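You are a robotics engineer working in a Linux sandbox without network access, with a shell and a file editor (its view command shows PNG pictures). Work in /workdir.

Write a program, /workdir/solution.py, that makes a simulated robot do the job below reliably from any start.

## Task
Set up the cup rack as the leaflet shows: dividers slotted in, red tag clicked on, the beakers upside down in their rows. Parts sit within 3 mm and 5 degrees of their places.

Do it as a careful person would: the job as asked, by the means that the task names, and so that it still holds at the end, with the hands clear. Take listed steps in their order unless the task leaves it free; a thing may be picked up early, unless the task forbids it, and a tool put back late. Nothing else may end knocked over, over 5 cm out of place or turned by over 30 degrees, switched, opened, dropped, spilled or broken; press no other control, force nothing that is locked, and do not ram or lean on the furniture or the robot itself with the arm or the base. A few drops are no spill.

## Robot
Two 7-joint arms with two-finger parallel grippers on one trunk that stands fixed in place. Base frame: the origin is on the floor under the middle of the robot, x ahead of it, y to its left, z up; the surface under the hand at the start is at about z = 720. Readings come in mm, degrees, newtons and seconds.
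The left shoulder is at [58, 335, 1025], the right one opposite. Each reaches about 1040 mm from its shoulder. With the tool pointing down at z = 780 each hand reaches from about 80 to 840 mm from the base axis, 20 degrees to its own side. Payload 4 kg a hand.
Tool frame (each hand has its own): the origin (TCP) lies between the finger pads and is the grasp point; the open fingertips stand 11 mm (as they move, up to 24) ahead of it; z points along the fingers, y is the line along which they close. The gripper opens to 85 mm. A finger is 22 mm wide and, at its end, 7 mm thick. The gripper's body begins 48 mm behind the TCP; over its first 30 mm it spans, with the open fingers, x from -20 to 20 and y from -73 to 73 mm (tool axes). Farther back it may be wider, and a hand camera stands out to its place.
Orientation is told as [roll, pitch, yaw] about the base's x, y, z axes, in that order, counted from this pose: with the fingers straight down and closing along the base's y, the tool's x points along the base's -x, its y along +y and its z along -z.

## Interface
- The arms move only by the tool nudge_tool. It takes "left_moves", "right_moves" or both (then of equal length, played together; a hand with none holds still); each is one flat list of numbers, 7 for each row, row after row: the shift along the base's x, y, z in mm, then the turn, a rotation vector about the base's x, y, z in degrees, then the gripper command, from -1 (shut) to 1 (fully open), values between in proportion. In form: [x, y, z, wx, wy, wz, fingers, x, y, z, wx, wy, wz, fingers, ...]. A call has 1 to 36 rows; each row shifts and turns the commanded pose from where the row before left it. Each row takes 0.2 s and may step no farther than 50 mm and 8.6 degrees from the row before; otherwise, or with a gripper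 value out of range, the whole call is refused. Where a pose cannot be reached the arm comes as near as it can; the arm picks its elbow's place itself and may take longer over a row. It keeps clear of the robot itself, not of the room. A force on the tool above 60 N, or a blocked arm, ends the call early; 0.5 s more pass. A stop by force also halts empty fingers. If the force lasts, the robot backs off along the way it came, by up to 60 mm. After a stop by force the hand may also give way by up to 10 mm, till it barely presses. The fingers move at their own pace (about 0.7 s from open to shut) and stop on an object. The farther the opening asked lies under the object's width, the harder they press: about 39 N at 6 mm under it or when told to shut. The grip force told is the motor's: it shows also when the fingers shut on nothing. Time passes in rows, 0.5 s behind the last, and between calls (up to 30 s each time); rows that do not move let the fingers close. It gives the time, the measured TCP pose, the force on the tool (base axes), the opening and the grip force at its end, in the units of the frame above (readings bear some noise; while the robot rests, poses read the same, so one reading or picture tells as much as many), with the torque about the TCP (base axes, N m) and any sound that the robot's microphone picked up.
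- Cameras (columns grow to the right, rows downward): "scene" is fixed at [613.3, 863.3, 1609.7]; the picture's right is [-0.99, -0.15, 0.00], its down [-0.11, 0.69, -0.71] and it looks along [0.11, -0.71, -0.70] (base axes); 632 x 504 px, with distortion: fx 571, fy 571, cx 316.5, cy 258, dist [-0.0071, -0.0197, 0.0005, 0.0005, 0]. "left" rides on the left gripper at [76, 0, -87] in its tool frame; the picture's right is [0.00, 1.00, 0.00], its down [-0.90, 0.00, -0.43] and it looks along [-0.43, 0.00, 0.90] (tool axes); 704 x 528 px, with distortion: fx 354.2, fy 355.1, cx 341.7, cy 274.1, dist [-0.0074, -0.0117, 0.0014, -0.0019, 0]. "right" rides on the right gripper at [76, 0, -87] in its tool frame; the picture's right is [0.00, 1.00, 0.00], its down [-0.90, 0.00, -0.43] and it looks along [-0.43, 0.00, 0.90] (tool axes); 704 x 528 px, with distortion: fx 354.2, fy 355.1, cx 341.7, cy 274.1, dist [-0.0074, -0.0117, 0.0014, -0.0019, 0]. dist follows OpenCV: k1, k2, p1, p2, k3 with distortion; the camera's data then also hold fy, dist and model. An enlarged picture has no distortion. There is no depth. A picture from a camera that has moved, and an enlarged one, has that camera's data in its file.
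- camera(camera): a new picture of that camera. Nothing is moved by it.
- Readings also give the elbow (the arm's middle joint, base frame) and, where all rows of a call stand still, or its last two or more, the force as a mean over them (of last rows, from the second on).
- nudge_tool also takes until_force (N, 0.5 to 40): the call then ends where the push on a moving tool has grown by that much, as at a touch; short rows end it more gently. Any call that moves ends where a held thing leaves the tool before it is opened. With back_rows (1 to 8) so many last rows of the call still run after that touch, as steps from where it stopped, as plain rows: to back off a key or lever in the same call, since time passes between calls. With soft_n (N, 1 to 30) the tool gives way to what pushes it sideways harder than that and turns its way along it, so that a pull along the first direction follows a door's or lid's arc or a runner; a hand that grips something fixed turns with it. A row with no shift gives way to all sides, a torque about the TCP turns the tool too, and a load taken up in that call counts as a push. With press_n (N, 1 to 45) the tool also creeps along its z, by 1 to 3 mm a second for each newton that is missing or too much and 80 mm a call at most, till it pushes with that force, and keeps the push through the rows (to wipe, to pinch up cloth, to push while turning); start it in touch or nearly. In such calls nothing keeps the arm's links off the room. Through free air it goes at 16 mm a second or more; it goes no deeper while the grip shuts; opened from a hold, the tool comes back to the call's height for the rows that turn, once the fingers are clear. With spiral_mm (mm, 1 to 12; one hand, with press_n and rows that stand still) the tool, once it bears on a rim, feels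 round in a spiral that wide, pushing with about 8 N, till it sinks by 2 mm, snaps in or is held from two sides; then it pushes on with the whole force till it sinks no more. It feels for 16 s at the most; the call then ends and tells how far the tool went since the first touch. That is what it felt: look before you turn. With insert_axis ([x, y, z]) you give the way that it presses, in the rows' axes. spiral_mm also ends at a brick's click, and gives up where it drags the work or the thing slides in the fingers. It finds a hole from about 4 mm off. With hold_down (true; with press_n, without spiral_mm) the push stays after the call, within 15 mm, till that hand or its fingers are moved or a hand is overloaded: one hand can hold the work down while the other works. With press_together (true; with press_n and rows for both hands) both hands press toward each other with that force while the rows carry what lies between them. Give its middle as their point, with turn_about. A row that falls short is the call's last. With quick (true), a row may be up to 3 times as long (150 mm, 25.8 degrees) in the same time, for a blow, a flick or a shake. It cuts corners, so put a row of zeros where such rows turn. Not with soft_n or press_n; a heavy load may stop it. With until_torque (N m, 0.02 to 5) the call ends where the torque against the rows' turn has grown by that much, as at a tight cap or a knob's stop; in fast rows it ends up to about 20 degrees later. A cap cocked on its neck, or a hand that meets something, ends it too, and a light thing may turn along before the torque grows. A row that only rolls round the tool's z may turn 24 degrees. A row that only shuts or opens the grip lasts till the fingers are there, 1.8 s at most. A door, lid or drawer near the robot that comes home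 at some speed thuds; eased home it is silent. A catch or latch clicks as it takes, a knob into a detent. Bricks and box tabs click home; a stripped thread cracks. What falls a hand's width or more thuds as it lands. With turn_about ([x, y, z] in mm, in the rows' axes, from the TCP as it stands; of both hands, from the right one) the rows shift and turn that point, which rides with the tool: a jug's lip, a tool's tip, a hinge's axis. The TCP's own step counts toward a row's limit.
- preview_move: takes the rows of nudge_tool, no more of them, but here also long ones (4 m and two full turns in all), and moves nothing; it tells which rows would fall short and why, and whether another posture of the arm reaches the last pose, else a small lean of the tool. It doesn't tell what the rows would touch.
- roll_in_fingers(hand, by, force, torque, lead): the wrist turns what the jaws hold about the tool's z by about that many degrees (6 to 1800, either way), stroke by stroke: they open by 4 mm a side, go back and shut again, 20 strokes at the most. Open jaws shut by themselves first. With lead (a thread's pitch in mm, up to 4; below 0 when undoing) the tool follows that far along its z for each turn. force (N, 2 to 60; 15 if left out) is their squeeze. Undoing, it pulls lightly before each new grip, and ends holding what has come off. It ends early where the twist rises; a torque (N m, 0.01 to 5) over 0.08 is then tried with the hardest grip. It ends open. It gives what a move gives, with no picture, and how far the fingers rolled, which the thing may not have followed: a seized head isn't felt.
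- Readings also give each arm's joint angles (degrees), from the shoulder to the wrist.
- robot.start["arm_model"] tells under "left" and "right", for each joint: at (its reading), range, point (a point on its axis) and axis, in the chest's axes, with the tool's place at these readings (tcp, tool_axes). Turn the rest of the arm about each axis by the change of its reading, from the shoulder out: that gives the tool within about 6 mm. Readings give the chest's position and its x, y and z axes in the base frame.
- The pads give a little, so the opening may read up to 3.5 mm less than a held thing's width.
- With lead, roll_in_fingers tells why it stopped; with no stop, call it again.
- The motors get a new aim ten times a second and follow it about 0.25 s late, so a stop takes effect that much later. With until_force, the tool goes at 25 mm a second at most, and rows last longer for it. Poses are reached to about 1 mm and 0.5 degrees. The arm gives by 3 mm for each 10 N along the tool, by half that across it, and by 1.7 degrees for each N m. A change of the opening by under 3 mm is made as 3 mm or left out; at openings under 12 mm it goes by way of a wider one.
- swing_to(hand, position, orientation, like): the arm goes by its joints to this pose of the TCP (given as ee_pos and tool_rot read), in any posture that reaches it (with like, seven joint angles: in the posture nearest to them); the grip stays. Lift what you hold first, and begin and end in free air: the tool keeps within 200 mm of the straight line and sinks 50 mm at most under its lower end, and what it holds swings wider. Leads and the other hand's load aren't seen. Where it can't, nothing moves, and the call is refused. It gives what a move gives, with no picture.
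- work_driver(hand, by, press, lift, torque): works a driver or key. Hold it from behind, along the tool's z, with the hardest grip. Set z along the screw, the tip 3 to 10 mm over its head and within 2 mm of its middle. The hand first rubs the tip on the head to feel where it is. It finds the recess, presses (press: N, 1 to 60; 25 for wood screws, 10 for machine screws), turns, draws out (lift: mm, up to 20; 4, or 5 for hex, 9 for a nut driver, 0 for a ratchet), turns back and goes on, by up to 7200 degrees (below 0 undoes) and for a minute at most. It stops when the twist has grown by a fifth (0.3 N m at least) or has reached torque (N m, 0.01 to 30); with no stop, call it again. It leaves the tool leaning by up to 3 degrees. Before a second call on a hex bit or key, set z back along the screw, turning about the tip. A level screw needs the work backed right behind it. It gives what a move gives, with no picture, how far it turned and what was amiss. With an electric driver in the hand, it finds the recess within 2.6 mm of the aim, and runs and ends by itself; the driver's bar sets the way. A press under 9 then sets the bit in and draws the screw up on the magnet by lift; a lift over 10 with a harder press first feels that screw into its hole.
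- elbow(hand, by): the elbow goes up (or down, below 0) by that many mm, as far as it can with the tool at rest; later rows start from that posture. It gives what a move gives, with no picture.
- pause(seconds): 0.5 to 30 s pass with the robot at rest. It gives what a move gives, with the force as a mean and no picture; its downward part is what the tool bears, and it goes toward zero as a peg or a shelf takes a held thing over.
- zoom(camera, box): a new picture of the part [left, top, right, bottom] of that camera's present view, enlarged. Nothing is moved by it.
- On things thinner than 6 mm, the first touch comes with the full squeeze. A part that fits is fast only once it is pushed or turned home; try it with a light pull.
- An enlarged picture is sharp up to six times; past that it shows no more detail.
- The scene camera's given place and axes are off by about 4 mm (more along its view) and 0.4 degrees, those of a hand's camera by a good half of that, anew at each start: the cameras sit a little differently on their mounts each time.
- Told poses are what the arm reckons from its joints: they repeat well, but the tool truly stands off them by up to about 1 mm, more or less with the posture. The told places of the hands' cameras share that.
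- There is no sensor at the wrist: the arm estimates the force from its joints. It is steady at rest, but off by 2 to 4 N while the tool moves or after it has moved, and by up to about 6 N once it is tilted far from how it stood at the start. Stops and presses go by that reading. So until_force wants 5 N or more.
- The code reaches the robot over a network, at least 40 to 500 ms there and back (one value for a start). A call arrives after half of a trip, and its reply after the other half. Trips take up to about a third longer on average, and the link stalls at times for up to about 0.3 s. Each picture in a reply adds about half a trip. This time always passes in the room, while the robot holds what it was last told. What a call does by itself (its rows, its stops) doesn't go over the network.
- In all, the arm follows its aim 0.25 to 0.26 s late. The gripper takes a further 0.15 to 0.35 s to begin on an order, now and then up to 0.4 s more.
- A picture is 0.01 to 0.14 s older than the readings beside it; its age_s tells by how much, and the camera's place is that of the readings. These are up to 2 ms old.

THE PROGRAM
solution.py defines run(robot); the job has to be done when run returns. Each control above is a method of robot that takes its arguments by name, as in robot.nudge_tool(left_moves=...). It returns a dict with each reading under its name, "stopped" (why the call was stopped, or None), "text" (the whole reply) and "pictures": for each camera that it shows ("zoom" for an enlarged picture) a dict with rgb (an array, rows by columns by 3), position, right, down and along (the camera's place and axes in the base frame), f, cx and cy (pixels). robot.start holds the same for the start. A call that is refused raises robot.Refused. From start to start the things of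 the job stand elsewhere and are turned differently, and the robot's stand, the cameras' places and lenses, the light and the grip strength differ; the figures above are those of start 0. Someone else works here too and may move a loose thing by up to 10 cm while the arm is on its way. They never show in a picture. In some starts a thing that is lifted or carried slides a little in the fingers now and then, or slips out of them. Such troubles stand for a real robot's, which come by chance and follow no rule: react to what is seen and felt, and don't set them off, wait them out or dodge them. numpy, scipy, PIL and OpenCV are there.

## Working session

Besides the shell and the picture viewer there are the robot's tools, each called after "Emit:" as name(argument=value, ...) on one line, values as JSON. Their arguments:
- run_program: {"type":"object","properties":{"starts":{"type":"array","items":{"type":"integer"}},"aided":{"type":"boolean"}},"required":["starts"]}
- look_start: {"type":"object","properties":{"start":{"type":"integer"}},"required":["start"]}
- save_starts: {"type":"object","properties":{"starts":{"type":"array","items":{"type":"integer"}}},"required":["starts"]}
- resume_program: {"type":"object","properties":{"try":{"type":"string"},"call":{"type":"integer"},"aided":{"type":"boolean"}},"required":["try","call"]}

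Start 0 reads:
clock: 0.0
left_ee_pos: [442.2, 609.4, 1065.4]
left_tool_rot: [0.0, -0.1, 0.0]
left_ft_force: [0.0, 0.0, 0.0]
left_torque: [0.0, 0.0, 0.0]
left_gripper_width: 85.3
left_grip_force: 0.2
left_joint angles: [-23.6, 22.8, 19.8, 75.1, -7.6, 83.3, -137.0]
left_elbow: [209.0, 400.8, 1412.1]
right_ee_pos: [564.5, -272.5, 977.3]
right_tool_rot: [0.0, 0.0, 0.0]
right_ft_force: [0.0, 0.0, 0.0]
right_torque: [0.0, 0.0, 0.0]
right_gripper_width: 85.3
right_grip_force: 0.0
right_joint angles: [-17.3, 36.4, -42.3, 77.9, 24.4, 74.9, 154.4]
right_elbow: [293.0, -410.2, 1366.0]
chest position: [-0.1, 0.0, 1024.7]
chest axes: [[1.0, 0.0, 0.0], [0.0, 1.0, 0.0], [0.0, 0.0, 1.0]]
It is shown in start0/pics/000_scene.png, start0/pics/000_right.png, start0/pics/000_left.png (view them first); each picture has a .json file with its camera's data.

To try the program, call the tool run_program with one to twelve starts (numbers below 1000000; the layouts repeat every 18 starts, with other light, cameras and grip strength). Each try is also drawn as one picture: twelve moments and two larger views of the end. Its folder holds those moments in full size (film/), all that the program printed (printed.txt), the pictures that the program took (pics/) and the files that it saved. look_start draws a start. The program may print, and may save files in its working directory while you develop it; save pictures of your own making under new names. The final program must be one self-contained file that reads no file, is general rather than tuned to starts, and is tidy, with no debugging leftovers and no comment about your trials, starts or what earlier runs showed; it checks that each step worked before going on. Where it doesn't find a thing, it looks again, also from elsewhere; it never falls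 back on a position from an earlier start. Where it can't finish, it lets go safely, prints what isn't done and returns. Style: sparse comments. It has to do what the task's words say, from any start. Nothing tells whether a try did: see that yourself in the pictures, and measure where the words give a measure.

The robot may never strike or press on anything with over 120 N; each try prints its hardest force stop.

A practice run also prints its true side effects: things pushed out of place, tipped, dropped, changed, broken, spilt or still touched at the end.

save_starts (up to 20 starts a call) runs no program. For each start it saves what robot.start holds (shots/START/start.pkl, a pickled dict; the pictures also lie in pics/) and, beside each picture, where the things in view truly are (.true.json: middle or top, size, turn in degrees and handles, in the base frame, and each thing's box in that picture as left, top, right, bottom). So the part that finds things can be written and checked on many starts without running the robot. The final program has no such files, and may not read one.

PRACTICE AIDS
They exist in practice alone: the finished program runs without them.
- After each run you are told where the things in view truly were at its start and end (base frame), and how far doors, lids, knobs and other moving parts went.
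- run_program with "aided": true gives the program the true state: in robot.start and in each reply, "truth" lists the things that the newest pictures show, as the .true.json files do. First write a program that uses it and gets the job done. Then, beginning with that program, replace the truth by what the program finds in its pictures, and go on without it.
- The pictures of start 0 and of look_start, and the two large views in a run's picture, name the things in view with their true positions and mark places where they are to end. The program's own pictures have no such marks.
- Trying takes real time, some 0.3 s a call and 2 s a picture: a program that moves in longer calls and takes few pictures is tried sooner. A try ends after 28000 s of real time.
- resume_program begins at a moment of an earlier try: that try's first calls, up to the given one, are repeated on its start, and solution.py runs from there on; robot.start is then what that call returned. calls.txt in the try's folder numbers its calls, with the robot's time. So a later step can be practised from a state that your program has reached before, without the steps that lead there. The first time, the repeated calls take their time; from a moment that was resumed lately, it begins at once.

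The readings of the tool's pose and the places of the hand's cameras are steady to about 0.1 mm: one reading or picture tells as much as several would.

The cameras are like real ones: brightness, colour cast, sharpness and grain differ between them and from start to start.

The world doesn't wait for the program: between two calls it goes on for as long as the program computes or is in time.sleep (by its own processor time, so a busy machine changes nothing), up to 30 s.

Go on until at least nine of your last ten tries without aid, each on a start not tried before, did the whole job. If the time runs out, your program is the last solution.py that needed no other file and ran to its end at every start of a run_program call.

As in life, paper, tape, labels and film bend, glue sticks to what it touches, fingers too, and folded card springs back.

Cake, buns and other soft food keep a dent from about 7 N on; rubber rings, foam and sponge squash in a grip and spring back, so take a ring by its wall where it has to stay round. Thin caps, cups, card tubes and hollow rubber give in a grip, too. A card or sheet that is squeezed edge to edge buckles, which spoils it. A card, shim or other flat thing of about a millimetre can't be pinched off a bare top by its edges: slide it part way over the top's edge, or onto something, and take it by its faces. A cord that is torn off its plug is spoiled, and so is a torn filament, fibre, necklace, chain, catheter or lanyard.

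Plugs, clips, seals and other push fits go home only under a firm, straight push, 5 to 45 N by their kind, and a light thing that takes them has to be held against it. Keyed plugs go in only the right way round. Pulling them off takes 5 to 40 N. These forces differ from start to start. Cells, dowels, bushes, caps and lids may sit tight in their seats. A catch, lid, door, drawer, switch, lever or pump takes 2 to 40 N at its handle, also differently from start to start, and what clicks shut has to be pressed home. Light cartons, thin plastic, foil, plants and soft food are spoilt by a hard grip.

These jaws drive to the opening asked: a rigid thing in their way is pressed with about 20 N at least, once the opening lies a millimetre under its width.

```bash
cd /workdir; ls -laR . | head -50; cat start0/pics/*.json; nproc; free -g; python3 -V; pip list 2>/dev/null
```

```text
.:
total 16
drwxr-xr-x  4 agent agent 4096 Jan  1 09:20 .
drwxr-xr-x 22 root  root  4096 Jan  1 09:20 ..
drwxr-xr-x  2 agent agent 4096 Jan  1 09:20 pics
drwxr-xr-x  3 agent agent 4096 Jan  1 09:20 start0

./pics:
total 8
drwxr-xr-x 2 agent agent 4096 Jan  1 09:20 .
drwxr-xr-x 4 agent agent 4096 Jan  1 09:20 ..

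./start0:
total 12
drwxr-xr-x 3 agent agent 4096 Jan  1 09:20 .
drwxr-xr-x 4 agent agent 4096 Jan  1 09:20 ..
drwxr-xr-x 2 agent agent 4096 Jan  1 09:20 pics

./start0/pics:
total 1488
drwxr-xr-x 2 agent agent   4096 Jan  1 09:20 .
drwxr-xr-x 3 agent agent   4096 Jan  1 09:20 ..
-rw-r--r-- 1 agent agent    273 Jan  1  1970 000_left.json
-rw-r--r-- 1 agent agent 449398 Jan  1  1970 000_left.png
-rw-r--r-- 1 agent agent    272 Jan  1  1970 000_right.json
-rw-r--r-- 1 agent agent 534750 Jan  1  1970 000_right.png
-rw-r--r-- 1 agent agent    274 Jan  1  1970 000_scene.json
-rw-r--r-- 1 agent agent 512061 Jan  1  1970 000_scene.png
{"position": [365.9, 609.9, 1151.9], "right": [0.0006, 1.0, 0.0005], "down": [0.9017, -0.0007, 0.4323], "along": [0.4323, 0.0002, -0.9017], "f": 354.2, "cx": 341.7, "cy": 274.1, "fy": 355.1, "dist": [-0.0074, -0.0117, 0.0014, -0.0019, 0], "model": "radial", "age_s": 0.028}{"position": [489.2, -273.2, 1063.8], "right": [-0.0002, 1.0, 0.0001], "down": [0.9023, 0.0001, 0.431], "along": [0.431, 0.0001, -0.9023], "f": 354.2, "cx": 341.7, "cy": 274.1, "fy": 355.1, "dist": [-0.0074, -0.0117, 0.0014, -0.0019, 0], "model": "radial", "age_s": 0.051}{"position": [613.3, 863.3, 1609.7], "right": [-0.9882, -0.1529, 0.0], "down": [-0.107, 0.6915, -0.7144], "along": [0.1093, -0.706, -0.6997], "f": 571.0, "cx": 316.5, "cy": 258.0, "fy": 571.0, "dist": [-0.0071, -0.0197, 0.0005, 0.0005, 0], "model": "radial", "age_s": 0.117}2
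               total        used        free      shared  buff/cache   available
Mem:               3           0           3           0           0           3
Swap:              0           0           0
Python 3.13.15
```

View /workdir/start0/pics/000_scene.png

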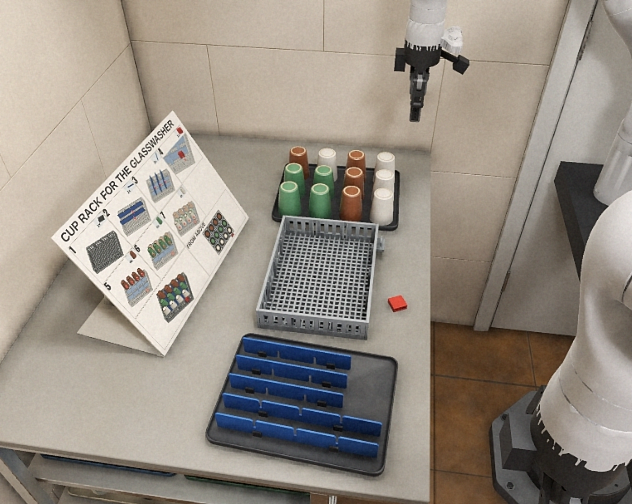

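View /workdir/start0/pics/000_right.png

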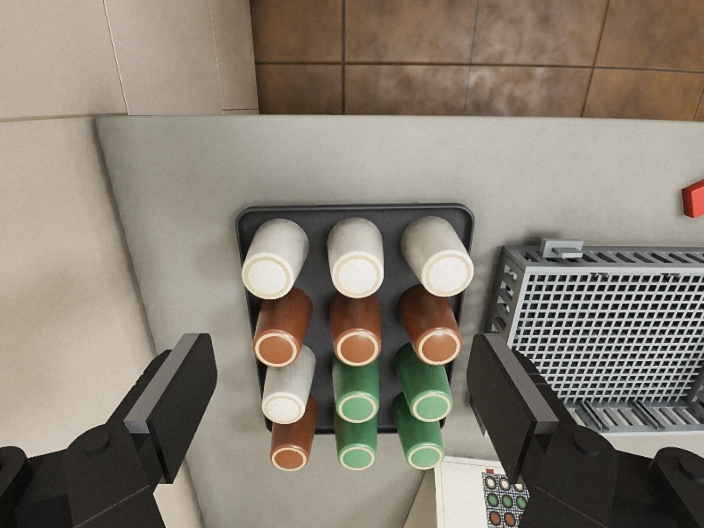

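View /workdir/start0/pics/000_left.png

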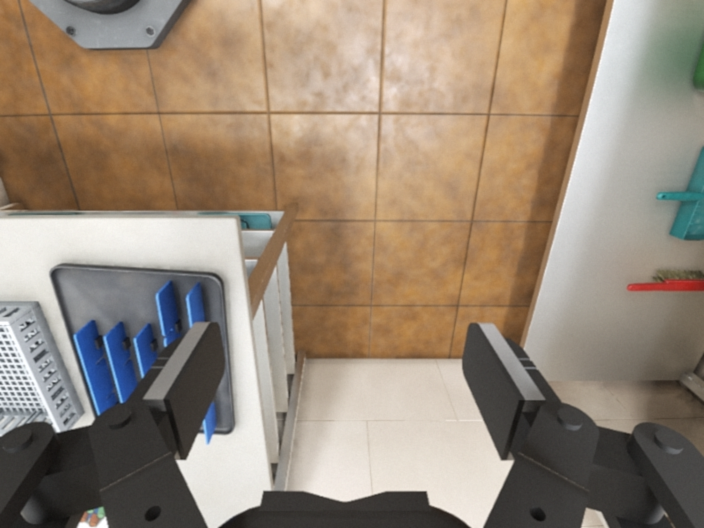

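Emit:
look_start(start=0)

```text
clock: 0.0
left_ee_pos: [442.2, 609.4, 1065.4]
left_tool_rot: [0.0, -0.1, 0.0]
left_ft_force: [0.0, 0.0, 0.0]
left_torque: [0.0, 0.0, 0.0]
left_gripper_width: 85.3
left_grip_force: 0.2
left_joint angles: [-23.6, 22.8, 19.8, 75.1, -7.6, 83.3, -137.0]
left_elbow: [209.0, 400.8, 1412.1]
right_ee_pos: [564.5, -272.5, 977.3]
right_tool_rot: [0.0, 0.0, 0.0]
right_ft_force: [0.0, 0.0, 0.0]
right_torque: [0.0, 0.0, 0.0]
right_gripper_width: 85.3
right_grip_force: 0.0
right_joint angles: [-17.3, 36.4, -42.3, 77.9, 24.4, 74.9, 154.4]
right_elbow: [293.0, -410.2, 1366.0]
chest position: [-0.1, 0.0, 1024.7]
chest axes: [[1.0, 0.0, 0.0], [0.0, 1.0, 0.0], [0.0, 0.0, 1.0]]
pictures: runs/001_start0/pics/000_scene.png, runs/001_start0/pics/000_right.png, runs/001_start0/pics/000_left.png
```

Emit:
save_starts(starts=[0,1,2,3,4,5,6,7,8,9,10,11,12,13,14,15,16,17])

```text
shots/0: start.pkl, 
shots/1: start.pkl, 
shots/2: start.pkl, pics/000_scene.true.json, pics/000_right.true.json, pics/000_left.true.json
shots/3: start.pkl, 
shots/4: start.pkl, 
shots/5: start.pkl, 
shots/6: start.pkl, 
shots/7: start.pkl, 
shots/8: start.pkl, pics/000_scene.true.json, pics/000_right.true.json, pics/000_left.true.json
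shots/9: start.pkl, pics/000_scene.true.json, pics/000_right.true.json, pics/000_left.true.json
shots/10: start.pkl, pics/000_scene.true.json, pics/000_right.true.json, pics/000_left.true.json
shots/11: start.pkl, pics/000_scene.true.json, pics/000_right.true.json, pics/000_left.true.json
shots/12: start.pkl, 
shots/13: start.pkl, 
shots/14: start.pkl, pics/000_scene.true.json, pics/000_right.true.json, pics/000_left.true.json
shots/15: start.pkl, 
shots/16: start.pkl, 
shots/17: start.pkl, pics/000_scene.true.json, pics/000_right.true.json, pics/000_left.true.json
```

```bash
cd /workdir; ls -R runs shots/0 shots/2 | head -50; cat shots/2/pics/000_scene.true.json; echo;  cat shots/2/pics/000_right.true.json; python3 -c "
import pickle
d=pickle.load(open('shots/2/start.pkl','rb'))
for k,v in d.items():
    if k=='pictures':
        for c,p in v.items(): print(c,{a:(b.shape if hasattr(b,'shape') and b.size>20 else b) for a,b in p.items()})
    else: print(k,v)
"; python3 -c "import cv2, numpy, scipy, PIL; print(cv2.__version__, numpy.__version__, scipy.__version__, PIL.__version__)"; python3 -c "import matplotlib"
```

```text
runs:
001_start0

runs/001_start0:
pics

runs/001_start0/pics:
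000_left.json
000_left.png
000_right.json
000_right.png
000_scene.json
000_scene.png

shots/0:
pics
start.pkl

shots/0/pics:
000_left.json
000_left.png
000_right.json
000_right.png
000_scene.json
000_scene.png

shots/2:
pics
start.pkl

shots/2/pics:
000_left.json
000_left.png
000_left.true.json
000_right.json
000_right.png
000_right.true.json
000_scene.json
000_scene.png
000_scene.true.json
{"time_s": 0.0, "things": [{"name": "cup rack", "centre": [717.0, -16.0, 747.0], "size": [285.0, 233.0, 54.0], "yaw": -90.0, "tilt": 0, "foot_top_z": [720.0, 774.0], "box": [230, 222, 394, 350]}, {"name": "long divider", "centre": [715.0, 361.0, 747.0], "size": [271.0, 3.0, 42.0], "yaw": -175.0, "tilt": 0, "foot_top_z": [726.0, 768.0], "box": [145, 386, 308, 447]}, {"name": "long divider", "centre": [718.0, 323.0, 747.0], "size": [271.0, 3.0, 42.0], "yaw": -175.0, "tilt": 0, "foot_top_z": [726.0, 768.0], "box": [157, 370, 317, 429]}, {"name": "short divider", "centre": [757.0, 286.0, 747.0], "size": [202.0, 3.0, 42.0], "yaw": -175.0, "tilt": 0, "foot_top_z": [726.0, 768.0], "box": [168, 353, 283, 400]}, {"name": "short divider", "centre": [761.0, 247.0, 747.0], "size": [202.0, 3.0, 42.0], "yaw": -175.0, "tilt": 0, "foot_top_z": [726.0, 768.0], "box": [179, 339, 291, 383]}, {"name": "short divider", "centre": [764.0, 207.0, 747.0], "size": [202.0, 3.0, 42.0], "yaw": -175.0, "tilt": 0, "foot_top_z": [726.0, 768.0], "box": [190, 324, 299, 367]}, {"name": "espresso beaker", "centre": [617.0, -306.0, 763.0], "size": [56.0, 56.0, 74.0], "yaw": 0.0, "tilt": 180, "foot_top_z": [726.0, 800.0], "box": [400, 197, 423, 235]}, {"name": "espresso beaker", "centre": [617.0, -232.0, 763.0], "size": [56.0, 56.0, 74.0], "yaw": 0.0, "tilt": 180, "foot_top_z": [726.0, 800.0], "box": [396, 219, 413, 252]},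 {"name": "espresso beaker", "centre": [763.0, -380.0, 763.0], "size": [56.0, 56.0, 74.0], "yaw": 0.0, "tilt": 180, "foot_top_z": [726.0, 800.0], "box": [350, 169, 372, 206]}, {"name": "espresso beaker", "centre": [617.0, -380.0, 763.0], "size": [56.0, 56.0, 74.0], "yaw": 0.0, "tilt": 180, "foot_top_z": [726.0, 800.0], "box": [419, 181, 431, 218]}, {"name": "espresso beaker", "centre": [836.0, -306.0, 763.0], "size": [56.0, 56.0, 74.0], "yaw": 0.0, "tilt": 180, "foot_top_z": [726.0, 800.0], "box": [310, 177, 331, 215]}, {"name": "espresso beaker", "centre": [836.0, -232.0, 763.0], "size": [56.0, 56.0, 74.0], "yaw": 0.0, "tilt": 180, "foot_top_z": [726.0, 800.0], "box": [295, 191, 320, 230]}, {"name": "espresso beaker", "centre": [763.0, -306.0, 763.0], "size": [56.0, 56.0, 74.0], "yaw": 0.0, "tilt": 180, "foot_top_z": [726.0, 800.0], "box": [339, 183, 361, 221]}, {"name": "espresso beaker", "centre": [763.0, -232.0, 763.0], "size": [56.0, 56.0, 74.0], "yaw": 0.0, "tilt": 180, "foot_top_z": [726.0, 800.0], "box": [325, 198, 349, 237]}, {"name": "espresso beaker", "centre": [690.0, -306.0, 763.0], "size": [56.0, 56.0, 74.0], "yaw": 0.0, "tilt": 180, "foot_top_z": [726.0, 800.0], "box": [369, 189, 391, 221]}, {"name": "espresso beaker", "centre": [690.0, -232.0, 763.0], "size": [56.0, 56.0, 74.0], "yaw": 0.0, "tilt": 180, "foot_top_z": [726.0, 800.0], "box": [356, 204, 381, 244]}]}
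{"time_s": 0.0, "things": [{"name": "cup rack", "centre": [717.0, -16.0, 747.0], "size": [285.0, 233.0, 54.0], "yaw": -90.0, "tilt": 0, "foot_top_z": [720.0, 774.0], "box": [548, 263, 722, 448]}, {"name": "long divider", "centre": [715.0, 361.0, 747.0], "size": [271.0, 3.0, 42.0], "yaw": -175.0, "tilt": 0, "foot_top_z": [726.0, 768.0]}, {"name": "long divider", "centre": [718.0, 323.0, 747.0], "size": [271.0, 3.0, 42.0], "yaw": -175.0, "tilt": 0, "foot_top_z": [726.0, 768.0]}, {"name": "short divider", "centre": [757.0, 286.0, 747.0], "size": [202.0, 3.0, 42.0], "yaw": -175.0, "tilt": 0, "foot_top_z": [726.0, 768.0]}, {"name": "short divider", "centre": [761.0, 247.0, 747.0], "size": [202.0, 3.0, 42.0], "yaw": -175.0, "tilt": 0, "foot_top_z": [726.0, 768.0]}, {"name": "short divider", "centre": [764.0, 207.0, 747.0], "size": [202.0, 3.0, 42.0], "yaw": -175.0, "tilt": 0, "foot_top_z": [726.0, 768.0]}, {"name": "espresso beaker", "centre": [617.0, -306.0, 763.0], "size": [56.0, 56.0, 74.0], "yaw": 0.0, "tilt": 180, "foot_top_z": [726.0, 800.0], "box": [418, 244, 490, 323]}, {"name": "espresso beaker", "centre": [617.0, -232.0, 763.0], "size": [56.0, 56.0, 74.0], "yaw": 0.0, "tilt": 180, "foot_top_z": [726.0, 800.0], "box": [488, 244, 574, 323]}, {"name": "espresso beaker", "centre": [763.0, -380.0, 763.0], "size": [56.0, 56.0, 74.0], "yaw": 0.0, "tilt": 180, "foot_top_z": [726.0, 800.0], "box": [348, 364, 396, 437]}, {"name": "espresso beaker", "centre": [617.0, -380.0, 763.0], "size": [56.0, 56.0, 74.0], "yaw": 0.0, "tilt": 180, "foot_top_z": [726.0, 800.0], "box": [350, 244, 407, 323]}, {"name": "espresso beaker", "centre": [836.0, -306.0, 763.0], "size": [56.0, 56.0, 74.0], "yaw": 0.0, "tilt": 180, "foot_top_z": [726.0, 800.0], "box": [403, 405, 456, 481]}, {"name": "espresso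 beaker", "centre": [836.0, -232.0, 763.0], "size": [56.0, 56.0, 74.0], "yaw": 0.0, "tilt": 180, "foot_top_z": [726.0, 800.0], "box": [461, 403, 519, 480]}, {"name": "espresso beaker", "centre": [763.0, -306.0, 763.0], "size": [56.0, 56.0, 74.0], "yaw": 0.0, "tilt": 180, "foot_top_z": [726.0, 800.0], "box": [408, 358, 466, 437]}, {"name": "espresso beaker", "centre": [763.0, -232.0, 763.0], "size": [56.0, 56.0, 74.0], "yaw": 0.0, "tilt": 180, "foot_top_z": [726.0, 800.0], "box": [467, 380, 480, 404]}, {"name": "espresso beaker", "centre": [690.0, -306.0, 763.0], "size": [56.0, 56.0, 74.0], "yaw": 0.0, "tilt": 180, "foot_top_z": [726.0, 800.0], "box": [413, 305, 470, 385]}, {"name": "espresso beaker", "centre": [690.0, -232.0, 763.0], "size": [56.0, 56.0, 74.0], "yaw": 0.0, "tilt": 180, "foot_top_z": [726.0, 800.0], "box": [477, 305, 553, 375]}]}stopped None
text clock: 0.0
left_ee_pos: [534.4, 96.3, 979.1]
left_tool_rot: [0.0, 0.0, 0.0]
left_ft_force: [0.0, 0.0, 0.0]
left_torque: [0.0, 0.0, 0.0]
left_gripper_width: 85.3
left_grip_force: 0.0
left_joint angles: [10.0, 36.1, -29.6, 73.0, 17.5, 75.3, 140.8]
left_elbow: [303.2, 293.8, 1367.0]
right_ee_pos: [534.9, -414.8, 982.0]
right_tool_rot: [0.3, -0.2, -0.2]
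right_ft_force: [0.0, 0.0, 0.0]
right_torque: [0.0, 0.0, 0.0]
right_gripper_width: 85.3
right_grip_force: 0.1
right_joint angles: [20.5, 32.3, 51.1, 85.3, -25.9, 74.6, -147.1]
right_elbow: [277.0, -256.9, 1378.0]
chest position: [-0.0, 0.3, 1024.6]
chest axes: [[1.0, 0.0, 0.0], [0.0, 1.0, 0.0], [0.0, 0.0, 1.0]]
clock 0.0
left_ee_pos [534.4, 96.3, 979.1]
left_tool_rot [0.0, 0.0, 0.0]
left_ft_force [0.0, 0.0, 0.0]
left_torque [0.0, 0.0, 0.0]
left_gripper_width 85.3
left_grip_force 0.0
left_joint angles [10.0, 36.1, -29.6, 73.0, 17.5, 75.3, 140.8]
left_elbow [303.2, 293.8, 1367.0]
right_ee_pos [534.9, -414.8, 982.0]
right_tool_rot [0.3, -0.2, -0.2]
right_ft_force [0.0, 0.0, 0.0]
right_torque [0.0, 0.0, 0.0]
right_gripper_width 85.3
right_grip_force 0.1
right_joint angles [20.5, 32.3, 51.1, 85.3, -25.9, 74.6, -147.1]
right_elbow [277.0, -256.9, 1378.0]
chest position [-0.0, 0.3, 1024.6]
chest axes [[1.0, 0.0, 0.0], [0.0, 1.0, 0.0], [0.0, 0.0, 1.0]]
scene {'position': array([ 306. ,  970.9, 1538.7]), 'right': array([-0.9182, -0.396 ,  0.    ]), 'down': array([-0.2241,  0.5196, -0.8245]), 'along': array([ 0.3265, -0.7571, -0.5658]), 'f': 680.9, 'cx': 316.5, 'cy': 258.0, 'fy': 680.9, 'dist': array([-0.0071, -0.0197,  0.0005,  0.0005,  0.    ]), 'model': 'radial', 'age_s': 0.044, 'rgb': (504, 632, 3)}
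right {'position': array([ 460.1, -414.9, 1068.2]), 'right': array([0.0039, 1.    , 0.0049]), 'down': array([ 0.9008, -0.0057,  0.4341]), 'along': array([ 0.4342,  0.0027, -0.9008]), 'f': 354.2, 'cx': 341.7, 'cy': 274.1, 'fy': 355.1, 'dist': array([-0.0074, -0.0117,  0.0014, -0.0019,  0.    ]), 'model': 'radial', 'age_s': 0.035, 'rgb': (528, 704, 3)}
left {'position': array([ 458. ,   96.1, 1065.9]), 'right': array([1.e-03, 1.e+00, 2.e-04]), 'down': array([ 0.9022, -0.001 ,  0.4314]), 'along': array([ 4.314e-01, -2.000e-04, -9.022e-01]), 'f': 354.2, 'cx': 341.7, 'cy': 274.1, 'fy': 355.1, 'dist': array([-0.0074, -0.0117,  0.0014, -0.0019,  0.    ]), 'model': 'radial', 'age_s': 0.045, 'rgb': (528, 704, 3)}
arm_model {'left': {'at': [9.96, 36.09, -29.62, 73.04, 17.54, 75.31, 140.81], 'range': [[-175.0, 175.0], [-126.0, 126.0], [-175.0, 175.0], [2.0, 145.0], [-175.0, 175.0], [-117.0, 117.0], [-175.0, 175.0]], 'point': [[60.0, 330.0, -128.4], [60.9, 335.3, 0.0], [184.1, 320.1, 170.0], [302.7, 293.7, 341.9], [455.4, 161.2, 290.8], [534.6, 96.3, 263.9], [534.5, 96.2, 96.4]], 'axis': [[0.0, 0.0, -1.0], [0.1729, 0.9849, 0.0], [0.5802, -0.1019, 0.8081], [0.5438, 0.7871, -0.2912], [0.7493, -0.6116, -0.254], [0.6324, 0.7746, 0.0003], [-0.0002, 0.0005, -1.0]], 'slides': [False, False, False, False, False, False, False], 'tcp': [534.5, 96.3, -45.6], 'tool_axes': [[-1.0, 0.0006, 0.0002], [0.0006, 1.0, 0.0005], [-0.0002, 0.0005, -1.0]]}, 'right': {'at': [20.54, 32.29, 51.05, 85.34, -25.89, 74.58, -147.13], 'range': [[-175.0, 175.0], [-126.0, 126.0], [-175.0, 175.0], [2.0, 145.0], [-175.0, 175.0], [-117.0, 117.0], [-175.0, 175.0]], 'point': [[60.0, -330.0, -128.4], [61.9, -335.0, 0.0], [169.4, -301.6, 177.8], [277.1, -256.9, 353.0], [448.2, -361.1, 294.9], [533.9, -416.5, 266.8], [534.6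, -415.5, 99.3]], 'axis': [[0.0, 0.0, 1.0], [-0.3509, 0.9364, 0.0], [-0.5003, -0.1875, -0.8453], [0.3951, 0.8193, -0.4155], [-0.8086, 0.5248, 0.266], [0.5458, 0.8379, 0.006], [-0.0032, -0.0051, 1.0]], 'slides': [False, False, False, False, False, False, False], 'tcp': [535.0, -414.8, -42.7], 'tool_axes': [[-1.0, 0.0036, -0.0032], [0.0036, 1.0, 0.0051], [0.0032, 0.0051, -1.0]]}}
4.12.0 2.3.5 1.16.1 12.3.0Traceback (most recent call last):
  File "<string>", line 1, in <module>
    import matplotlib
ModuleNotFoundError: No module named 'matplotlib'
```

View /workdir/runs/001_start0/pics/000_scene.png

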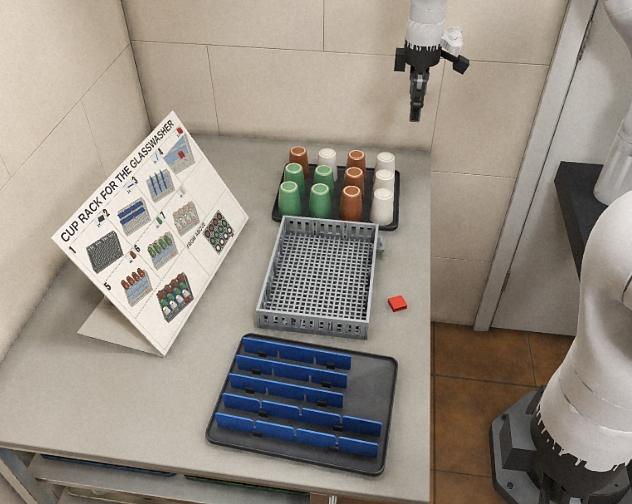

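```bash
cd /workdir; mkdir -p dev; cat > dev/mont.py <<'E'
import sys, cv2, numpy as np
def mont(ims, cols, out, scale=1.0, labels=None):
    ims=[cv2.imread(i) if isinstance(i,str) else i for i in ims]
    ims=[cv2.resize(i,None,fx=scale,fy=scale,interpolation=cv2.INTER_AREA if scale<1 else cv2.INTER_CUBIC) if scale!=1 else i.copy() for i in ims]
    h=max(i.shape[0] for i in ims); w=max(i.shape[1] for i in ims)
    rows=(len(ims)+cols-1)//cols
    M=np.zeros((rows*h,cols*w,3),np.uint8)
    for k,i in enumerate(ims):
        if labels is not None: cv2.putText(i,str(labels[k]),(5,20),0,0.7,(0,0,255),2)
        M[k//cols*h:k//cols*h+i.shape[0],k%cols*w:k%cols*w+i.shape[1]]=i
    cv2.imwrite(out,M)
if __name__=='__main__':
    mont(sys.argv[4:],int(sys.argv[2]),sys.argv[1],float(sys.argv[3]),[a.split('/')[-1][:-4] for a in sys.argv[4:]])
E
python3 -c "
import sys; sys.path.insert(0,'dev')
from mont import *
mont([f'shots/{i}/pics/000_scene.png' for i in range(9)],3,'dev/a.png',1,list(range(9)))
mont([f'shots/{i}/pics/000_scene.png' for i in range(9,18)],3,'dev/b.png',1,list(range(9,18)))
"
```

```text
(no output)
```

View /workdir/dev/a.png

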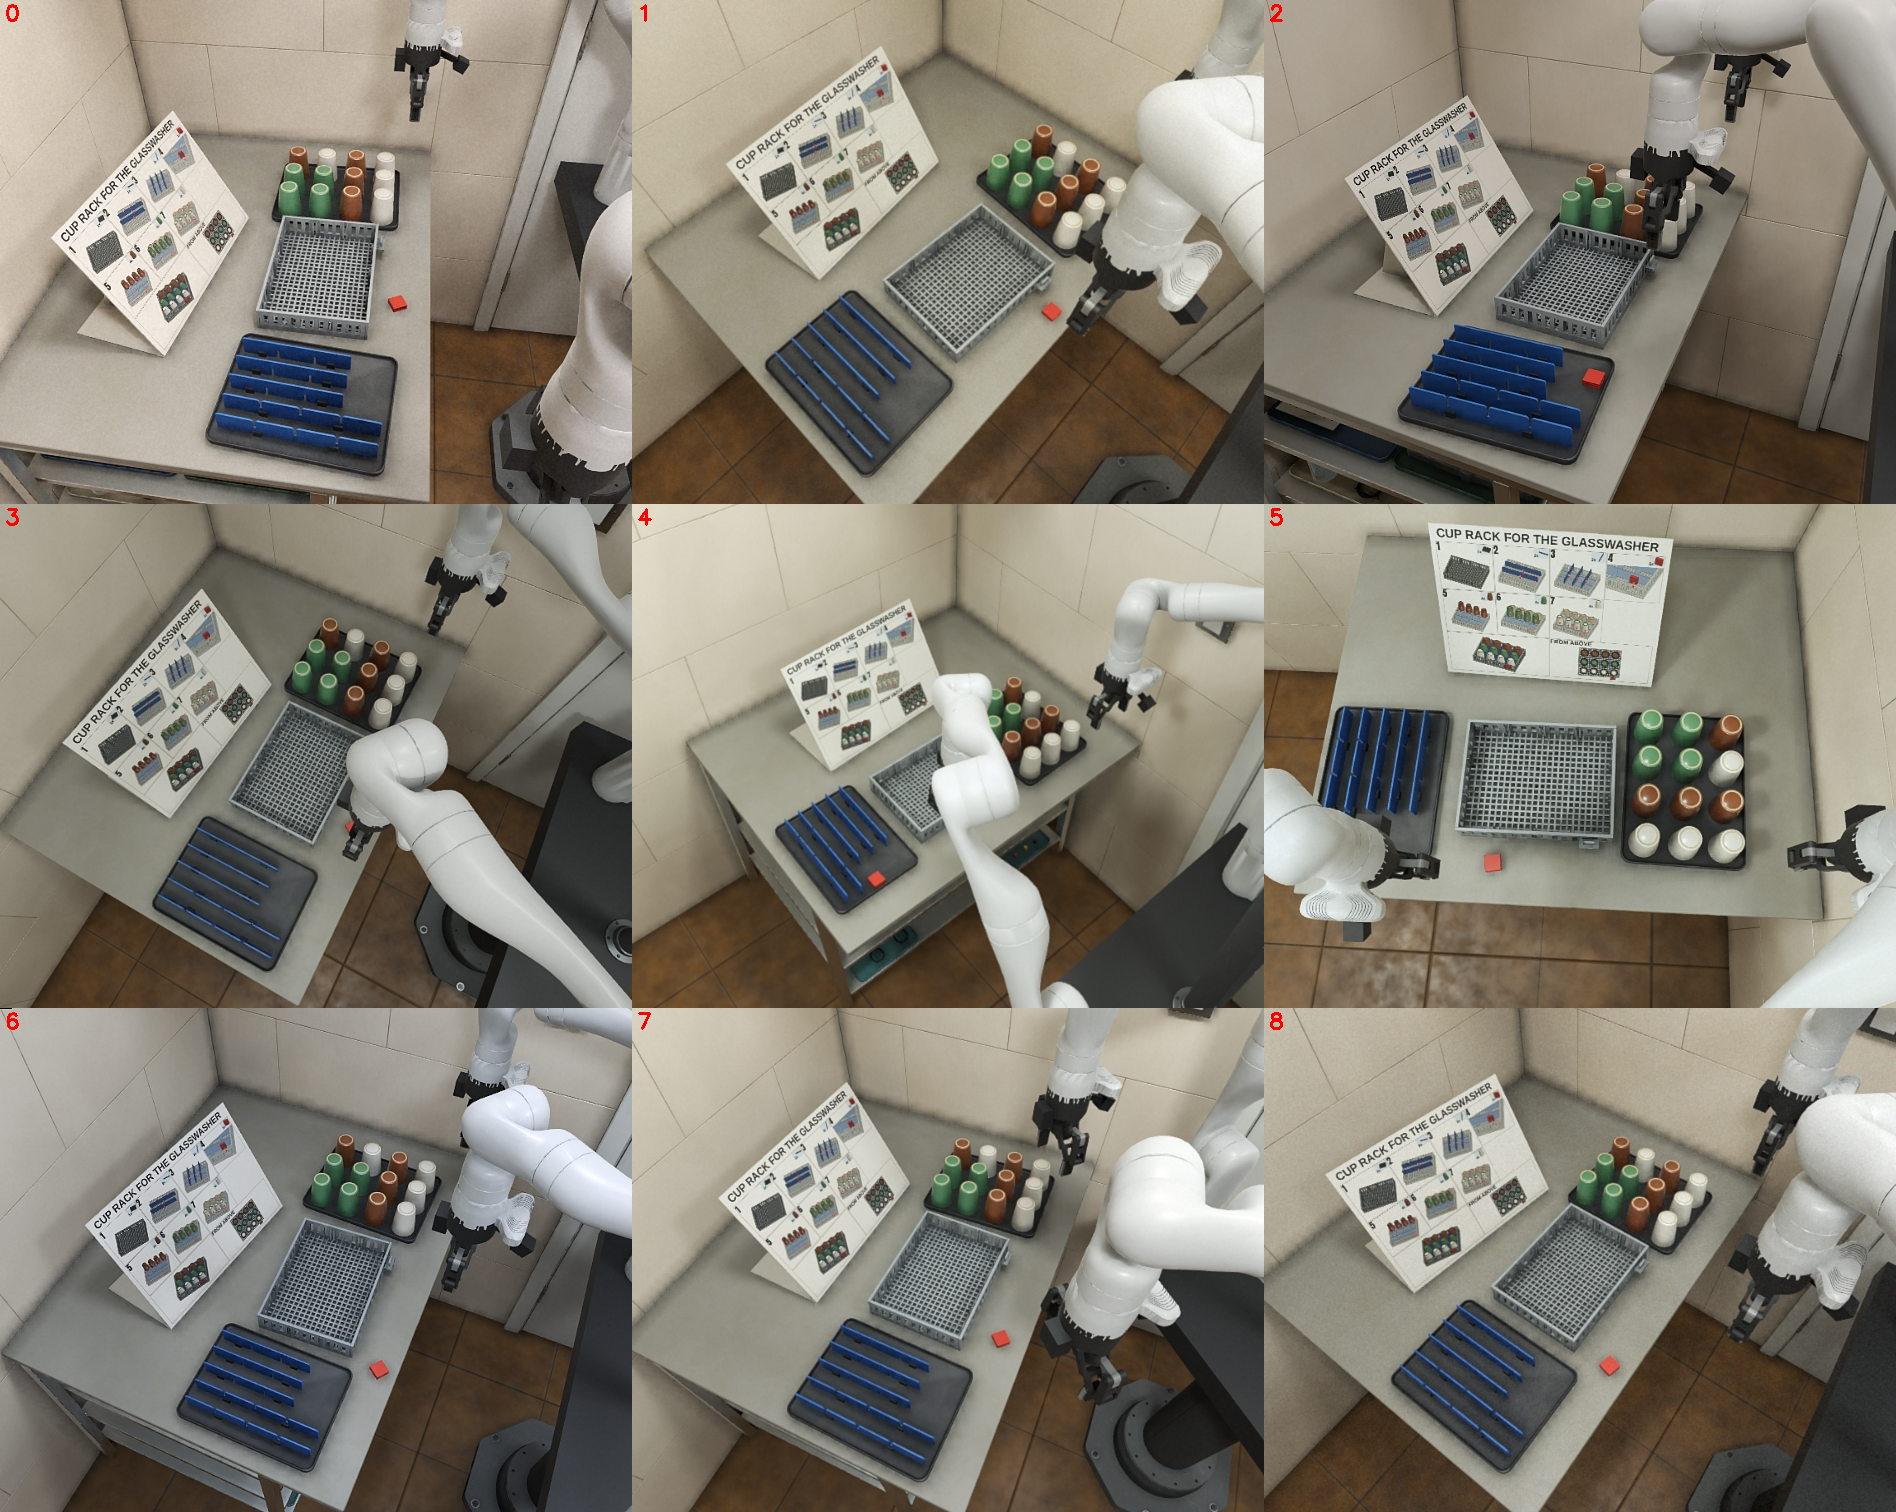

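View /workdir/dev/b.png

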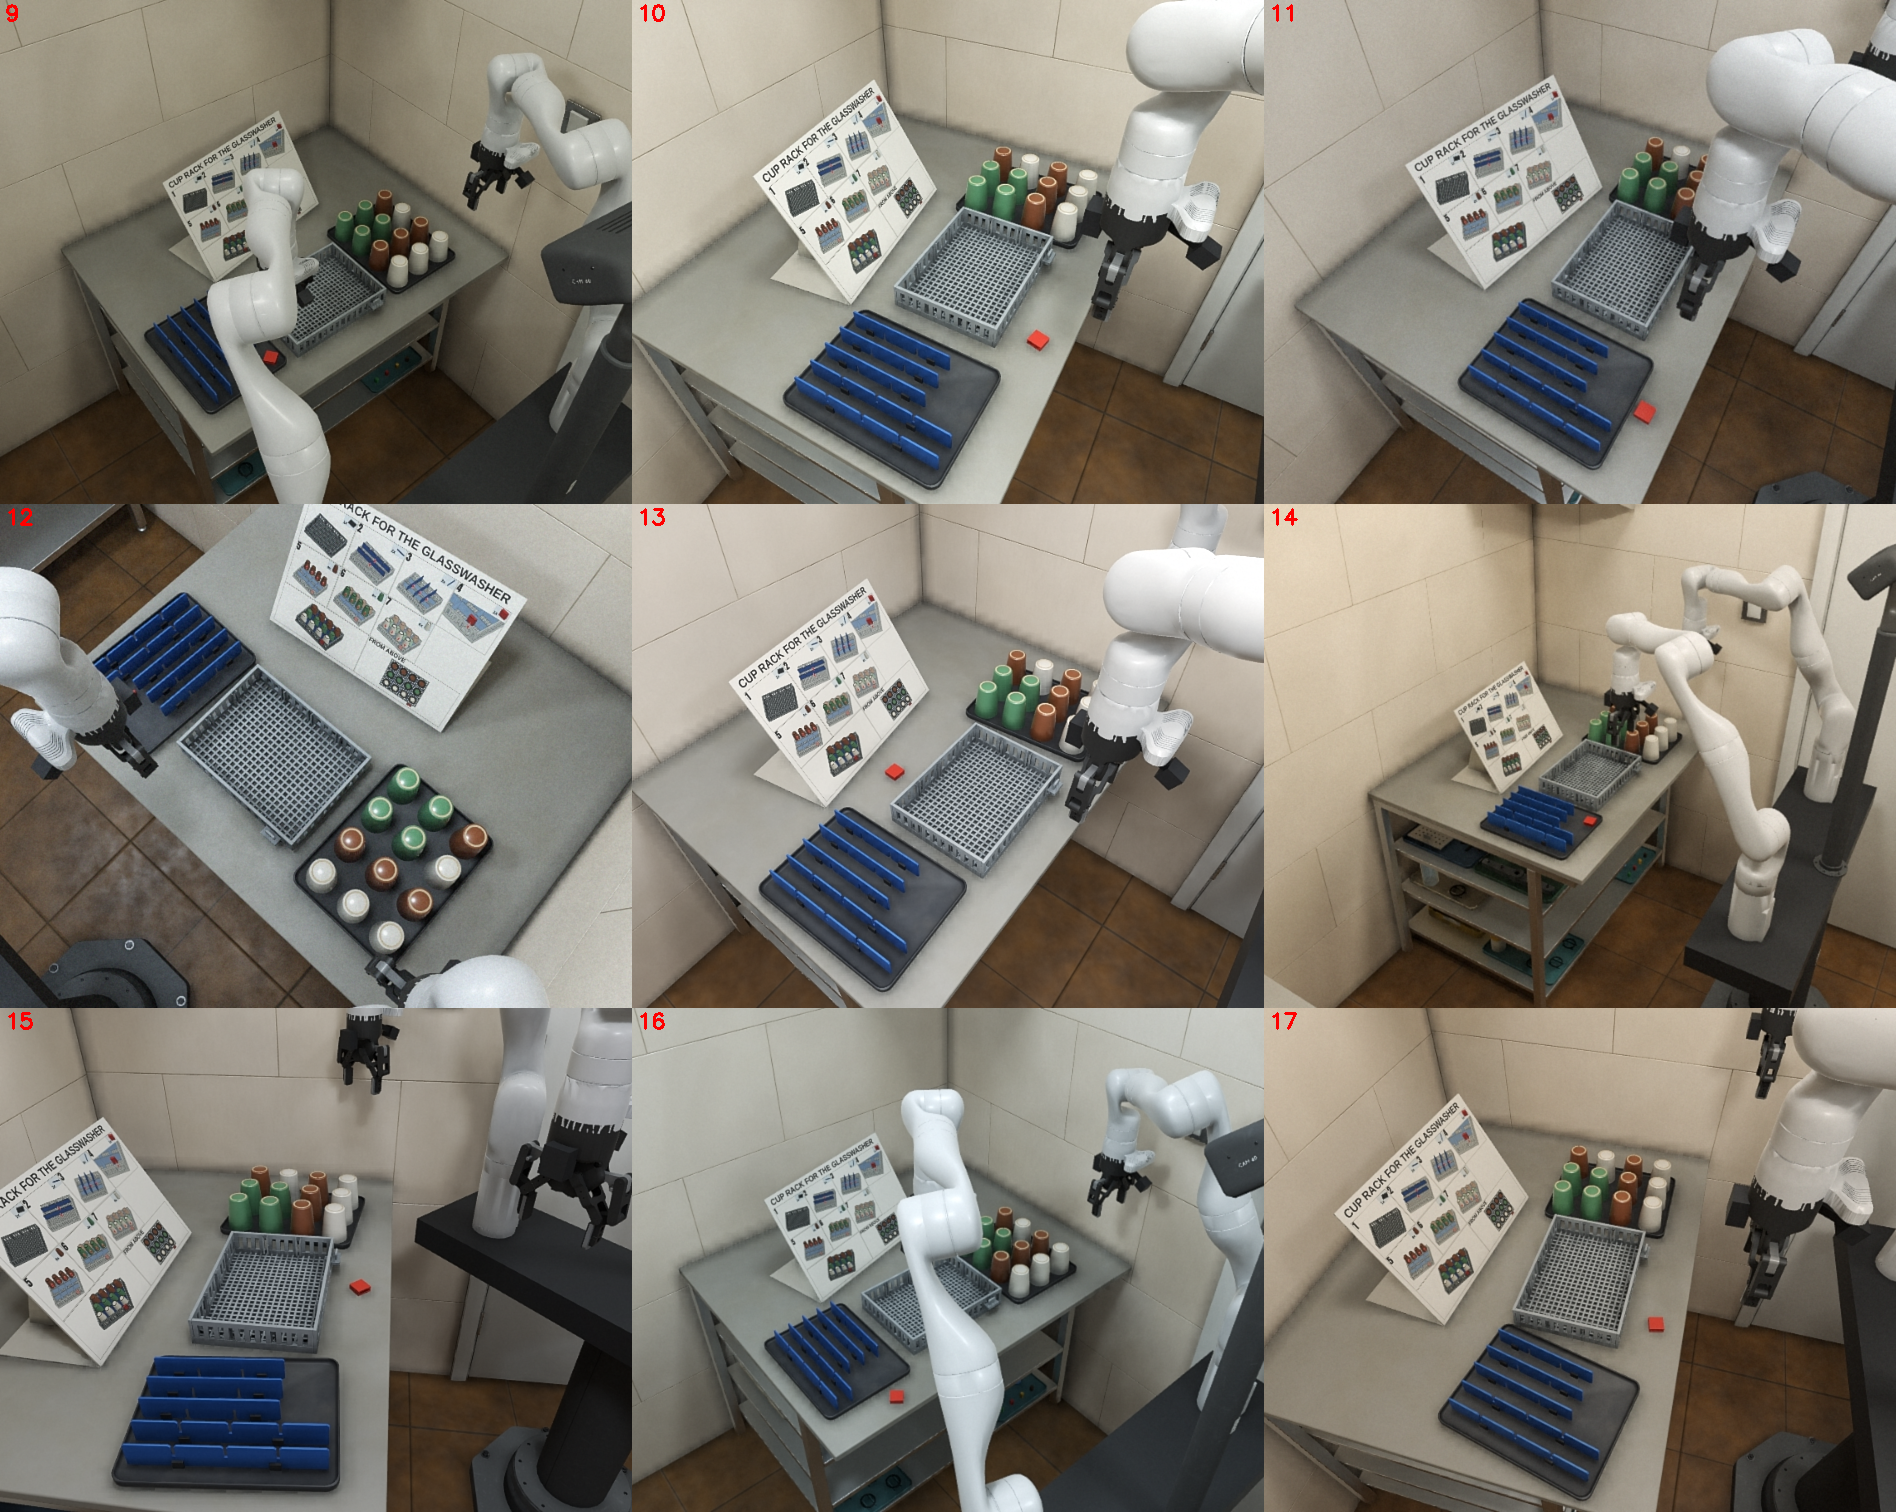

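```bash
cd /workdir; for i in 2 8 9 10 11 14 17; do python3 - <<E
import json
seen={}
for c in ['scene','right','left']:
    for t in json.load(open('shots/$i/pics/000_%s.true.json'%c))['things']:
        seen[(t['name'],tuple(t['centre']))]=t
print($i)
for t in seen.values():
    if 'beaker' not in t['name']: print('  ',t['name'],t['centre'],t['size'],t['yaw'],t['tilt'],t['foot_top_z'])
print('  ',[ (t['centre'][:2]) for t in seen.values() if 'beaker' in t['name']])
E
done
cat > solution.py <<'E'
def run(robot):
    r = robot.zoom(camera="scene", box=[155, 10, 420, 190])
    print(r["text"])
    robot.zoom(camera="scene", box=[165, 30, 295, 130])
    robot.zoom(camera="scene", box=[280, 35, 410, 135])
    robot.zoom(camera="scene", box=[200, 120, 290, 180])
    robot.zoom(camera="scene", box=[290, 120, 380, 185])
    robot.zoom(camera="scene", box=[180, 200, 370, 360])
    robot.zoom(camera="scene", box=[290, 300, 370, 360])
    robot.zoom(camera="scene", box=[200, 335, 260, 380])
    robot.zoom(camera="scene", box=[50, 190, 200, 320])
E
```

```text
2
   cup rack [717.0, -16.0, 747.0] [285.0, 233.0, 54.0] -90.0 0 [720.0, 774.0]
   long divider [715.0, 361.0, 747.0] [271.0, 3.0, 42.0] -175.0 0 [726.0, 768.0]
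   long divider [718.0, 323.0, 747.0] [271.0, 3.0, 42.0] -175.0 0 [726.0, 768.0]
   short divider [757.0, 286.0, 747.0] [202.0, 3.0, 42.0] -175.0 0 [726.0, 768.0]
   short divider [761.0, 247.0, 747.0] [202.0, 3.0, 42.0] -175.0 0 [726.0, 768.0]
   short divider [764.0, 207.0, 747.0] [202.0, 3.0, 42.0] -175.0 0 [726.0, 768.0]
   [[617.0, -306.0], [617.0, -232.0], [763.0, -380.0], [617.0, -380.0], [836.0, -306.0], [836.0, -232.0], [763.0, -306.0], [763.0, -232.0], [690.0, -306.0], [690.0, -232.0]]
8
   cup rack [717.0, -16.0, 747.0] [285.0, 233.0, 54.0] -90.0 0 [720.0, 774.0]
   long divider [727.0, 356.0, 747.0] [271.0, 3.0, 42.0] 180.0 0 [726.0, 768.0]
   long divider [727.0, 318.0, 747.0] [271.0, 3.0, 42.0] 180.0 0 [726.0, 768.0]
   short divider [763.0, 278.0, 747.0] [202.0, 3.0, 42.0] 180.0 0 [726.0, 768.0]
   short divider [763.0, 238.0, 747.0] [202.0, 3.0, 42.0] 180.0 0 [726.0, 768.0]
   short divider [763.0, 198.0, 747.0] [202.0, 3.0, 42.0] 180.0 0 [726.0, 768.0]
   [[617.0, -306.0], [617.0, -232.0], [763.0, -380.0], [617.0, -380.0], [836.0, -306.0], [836.0, -232.0], [763.0, -306.0], [763.0, -232.0], [690.0, -306.0], [690.0, -232.0]]
9
   cup rack [682.0, -116.0, 747.0] [285.0, 233.0, 54.0] -90.0 0 [720.0, 774.0]
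   long divider [723.0, 253.0, 747.0] [271.0, 3.0, 42.0] -178.0 0 [726.0, 768.0]
   long divider [725.0, 215.0, 747.0] [271.0, 3.0, 42.0] -178.0 0 [726.0, 768.0]
   short divider [762.0, 176.0, 747.0] [202.0, 3.0, 42.0] -178.0 0 [726.0, 768.0]
   short divider [764.0, 136.0, 747.0] [202.0, 3.0, 42.0] -178.0 0 [726.0, 768.0]
   short divider [765.0, 96.0, 747.0] [202.0, 3.0, 42.0] -178.0 0 [726.0, 768.0]
   [[617.0, -406.0], [617.0, -332.0], [763.0, -480.0], [617.0, -480.0], [836.0, -406.0], [836.0, -332.0], [763.0, -406.0], [763.0, -332.0], [690.0, -406.0], [690.0, -332.0]]
10
   cup rack [717.0, -116.0, 747.0] [285.0, 233.0, 54.0] -90.0 0 [720.0, 774.0]
   long divider [731.0, 269.0, 747.0] [271.0, 3.0, 42.0] 179.0 0 [726.0, 768.0]
   long divider [731.0, 231.0, 747.0] [271.0, 3.0, 42.0] 179.0 0 [726.0, 768.0]
   short divider [766.0, 190.0, 747.0] [202.0, 3.0, 42.0] 179.0 0 [726.0, 768.0]
   short divider [766.0, 150.0, 747.0] [202.0, 3.0, 42.0] 179.0 0 [726.0, 768.0]
   short divider [765.0, 110.0, 747.0] [202.0, 3.0, 42.0] 179.0 0 [726.0, 768.0]
   [[617.0, -406.0], [617.0, -332.0], [763.0, -480.0], [617.0, -480.0], [836.0, -406.0], [836.0, -332.0], [763.0, -406.0], [763.0, -332.0], [690.0, -406.0], [690.0, -332.0]]
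11
   cup rack [717.0, -116.0, 747.0] [285.0, 233.0, 54.0] -90.0 0 [720.0, 774.0]
   long divider [727.0, 256.0, 747.0] [271.0, 3.0, 42.0] 180.0 0 [726.0, 768.0]
   long divider [727.0, 218.0, 747.0] [271.0, 3.0, 42.0] 180.0 0 [726.0, 768.0]
   short divider [763.0, 178.0, 747.0] [202.0, 3.0, 42.0] 180.0 0 [726.0, 768.0]
   short divider [763.0, 138.0, 747.0] [202.0, 3.0, 42.0] 180.0 0 [726.0, 768.0]
   short divider [763.0, 98.0, 747.0] [202.0, 3.0, 42.0] 180.0 0 [726.0, 768.0]
   [[617.0, -406.0], [617.0, -332.0], [763.0, -480.0], [617.0, -480.0], [836.0, -406.0], [836.0, -332.0], [763.0, -406.0], [763.0, -332.0], [690.0, -406.0], [690.0, -332.0]]
14
   cup rack [713.0, -55.0, 747.0] [285.0, 233.0, 54.0] -91.0 0 [720.0, 774.0]
   long divider [727.0, 306.0, 747.0] [271.0, 3.0, 42.0] 180.0 0 [726.0, 768.0]
   long divider [727.0, 268.0, 747.0] [271.0, 3.0, 42.0] 180.0 0 [726.0, 768.0]
   short divider [763.0, 228.0, 747.0] [202.0, 3.0, 42.0] 180.0 0 [726.0, 768.0]
   short divider [763.0, 188.0, 747.0] [202.0, 3.0, 42.0] 180.0 0 [726.0, 768.0]
   short divider [763.0, 148.0, 747.0] [202.0, 3.0, 42.0] 180.0 0 [726.0, 768.0]
   [[617.0, -356.0], [617.0, -282.0], [763.0, -430.0], [617.0, -430.0], [836.0, -356.0], [836.0, -282.0], [763.0, -356.0], [763.0, -282.0], [690.0, -356.0], [690.0, -282.0]]
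17
   cup rack [717.0, -116.0, 747.0] [285.0, 233.0, 54.0] -90.0 0 [720.0, 774.0]
   long divider [744.0, 254.0, 747.0] [271.0, 3.0, 42.0] 168.0 0 [726.0, 768.0]
   long divider [736.0, 217.0, 747.0] [271.0, 3.0, 42.0] 168.0 0 [726.0, 768.0]
   short divider [763.0, 171.0, 747.0] [202.0, 3.0, 42.0] 168.0 0 [726.0, 768.0]
   short divider [755.0, 131.0, 747.0] [202.0, 3.0, 42.0] 168.0 0 [726.0, 768.0]
   short divider [746.0, 92.0, 747.0] [202.0, 3.0, 42.0] 168.0 0 [726.0, 768.0]
   [[617.0, -406.0], [617.0, -332.0], [763.0, -480.0], [617.0, -480.0], [836.0, -406.0], [836.0, -332.0], [763.0, -406.0], [763.0, -332.0], [690.0, -406.0], [690.0, -332.0]]
```

Emit:
run_program(starts=[5], aided=true)

```text
start 5: the program ran to its end; ended at 3 s after 9 calls; force stops 0; side effects: none; picture: runs/003_start5/film.png
truly, at the start (base frame, mm): 
truly, at the end (base frame, mm): 
2.38 times; it has an f, cx and cy of its own
```

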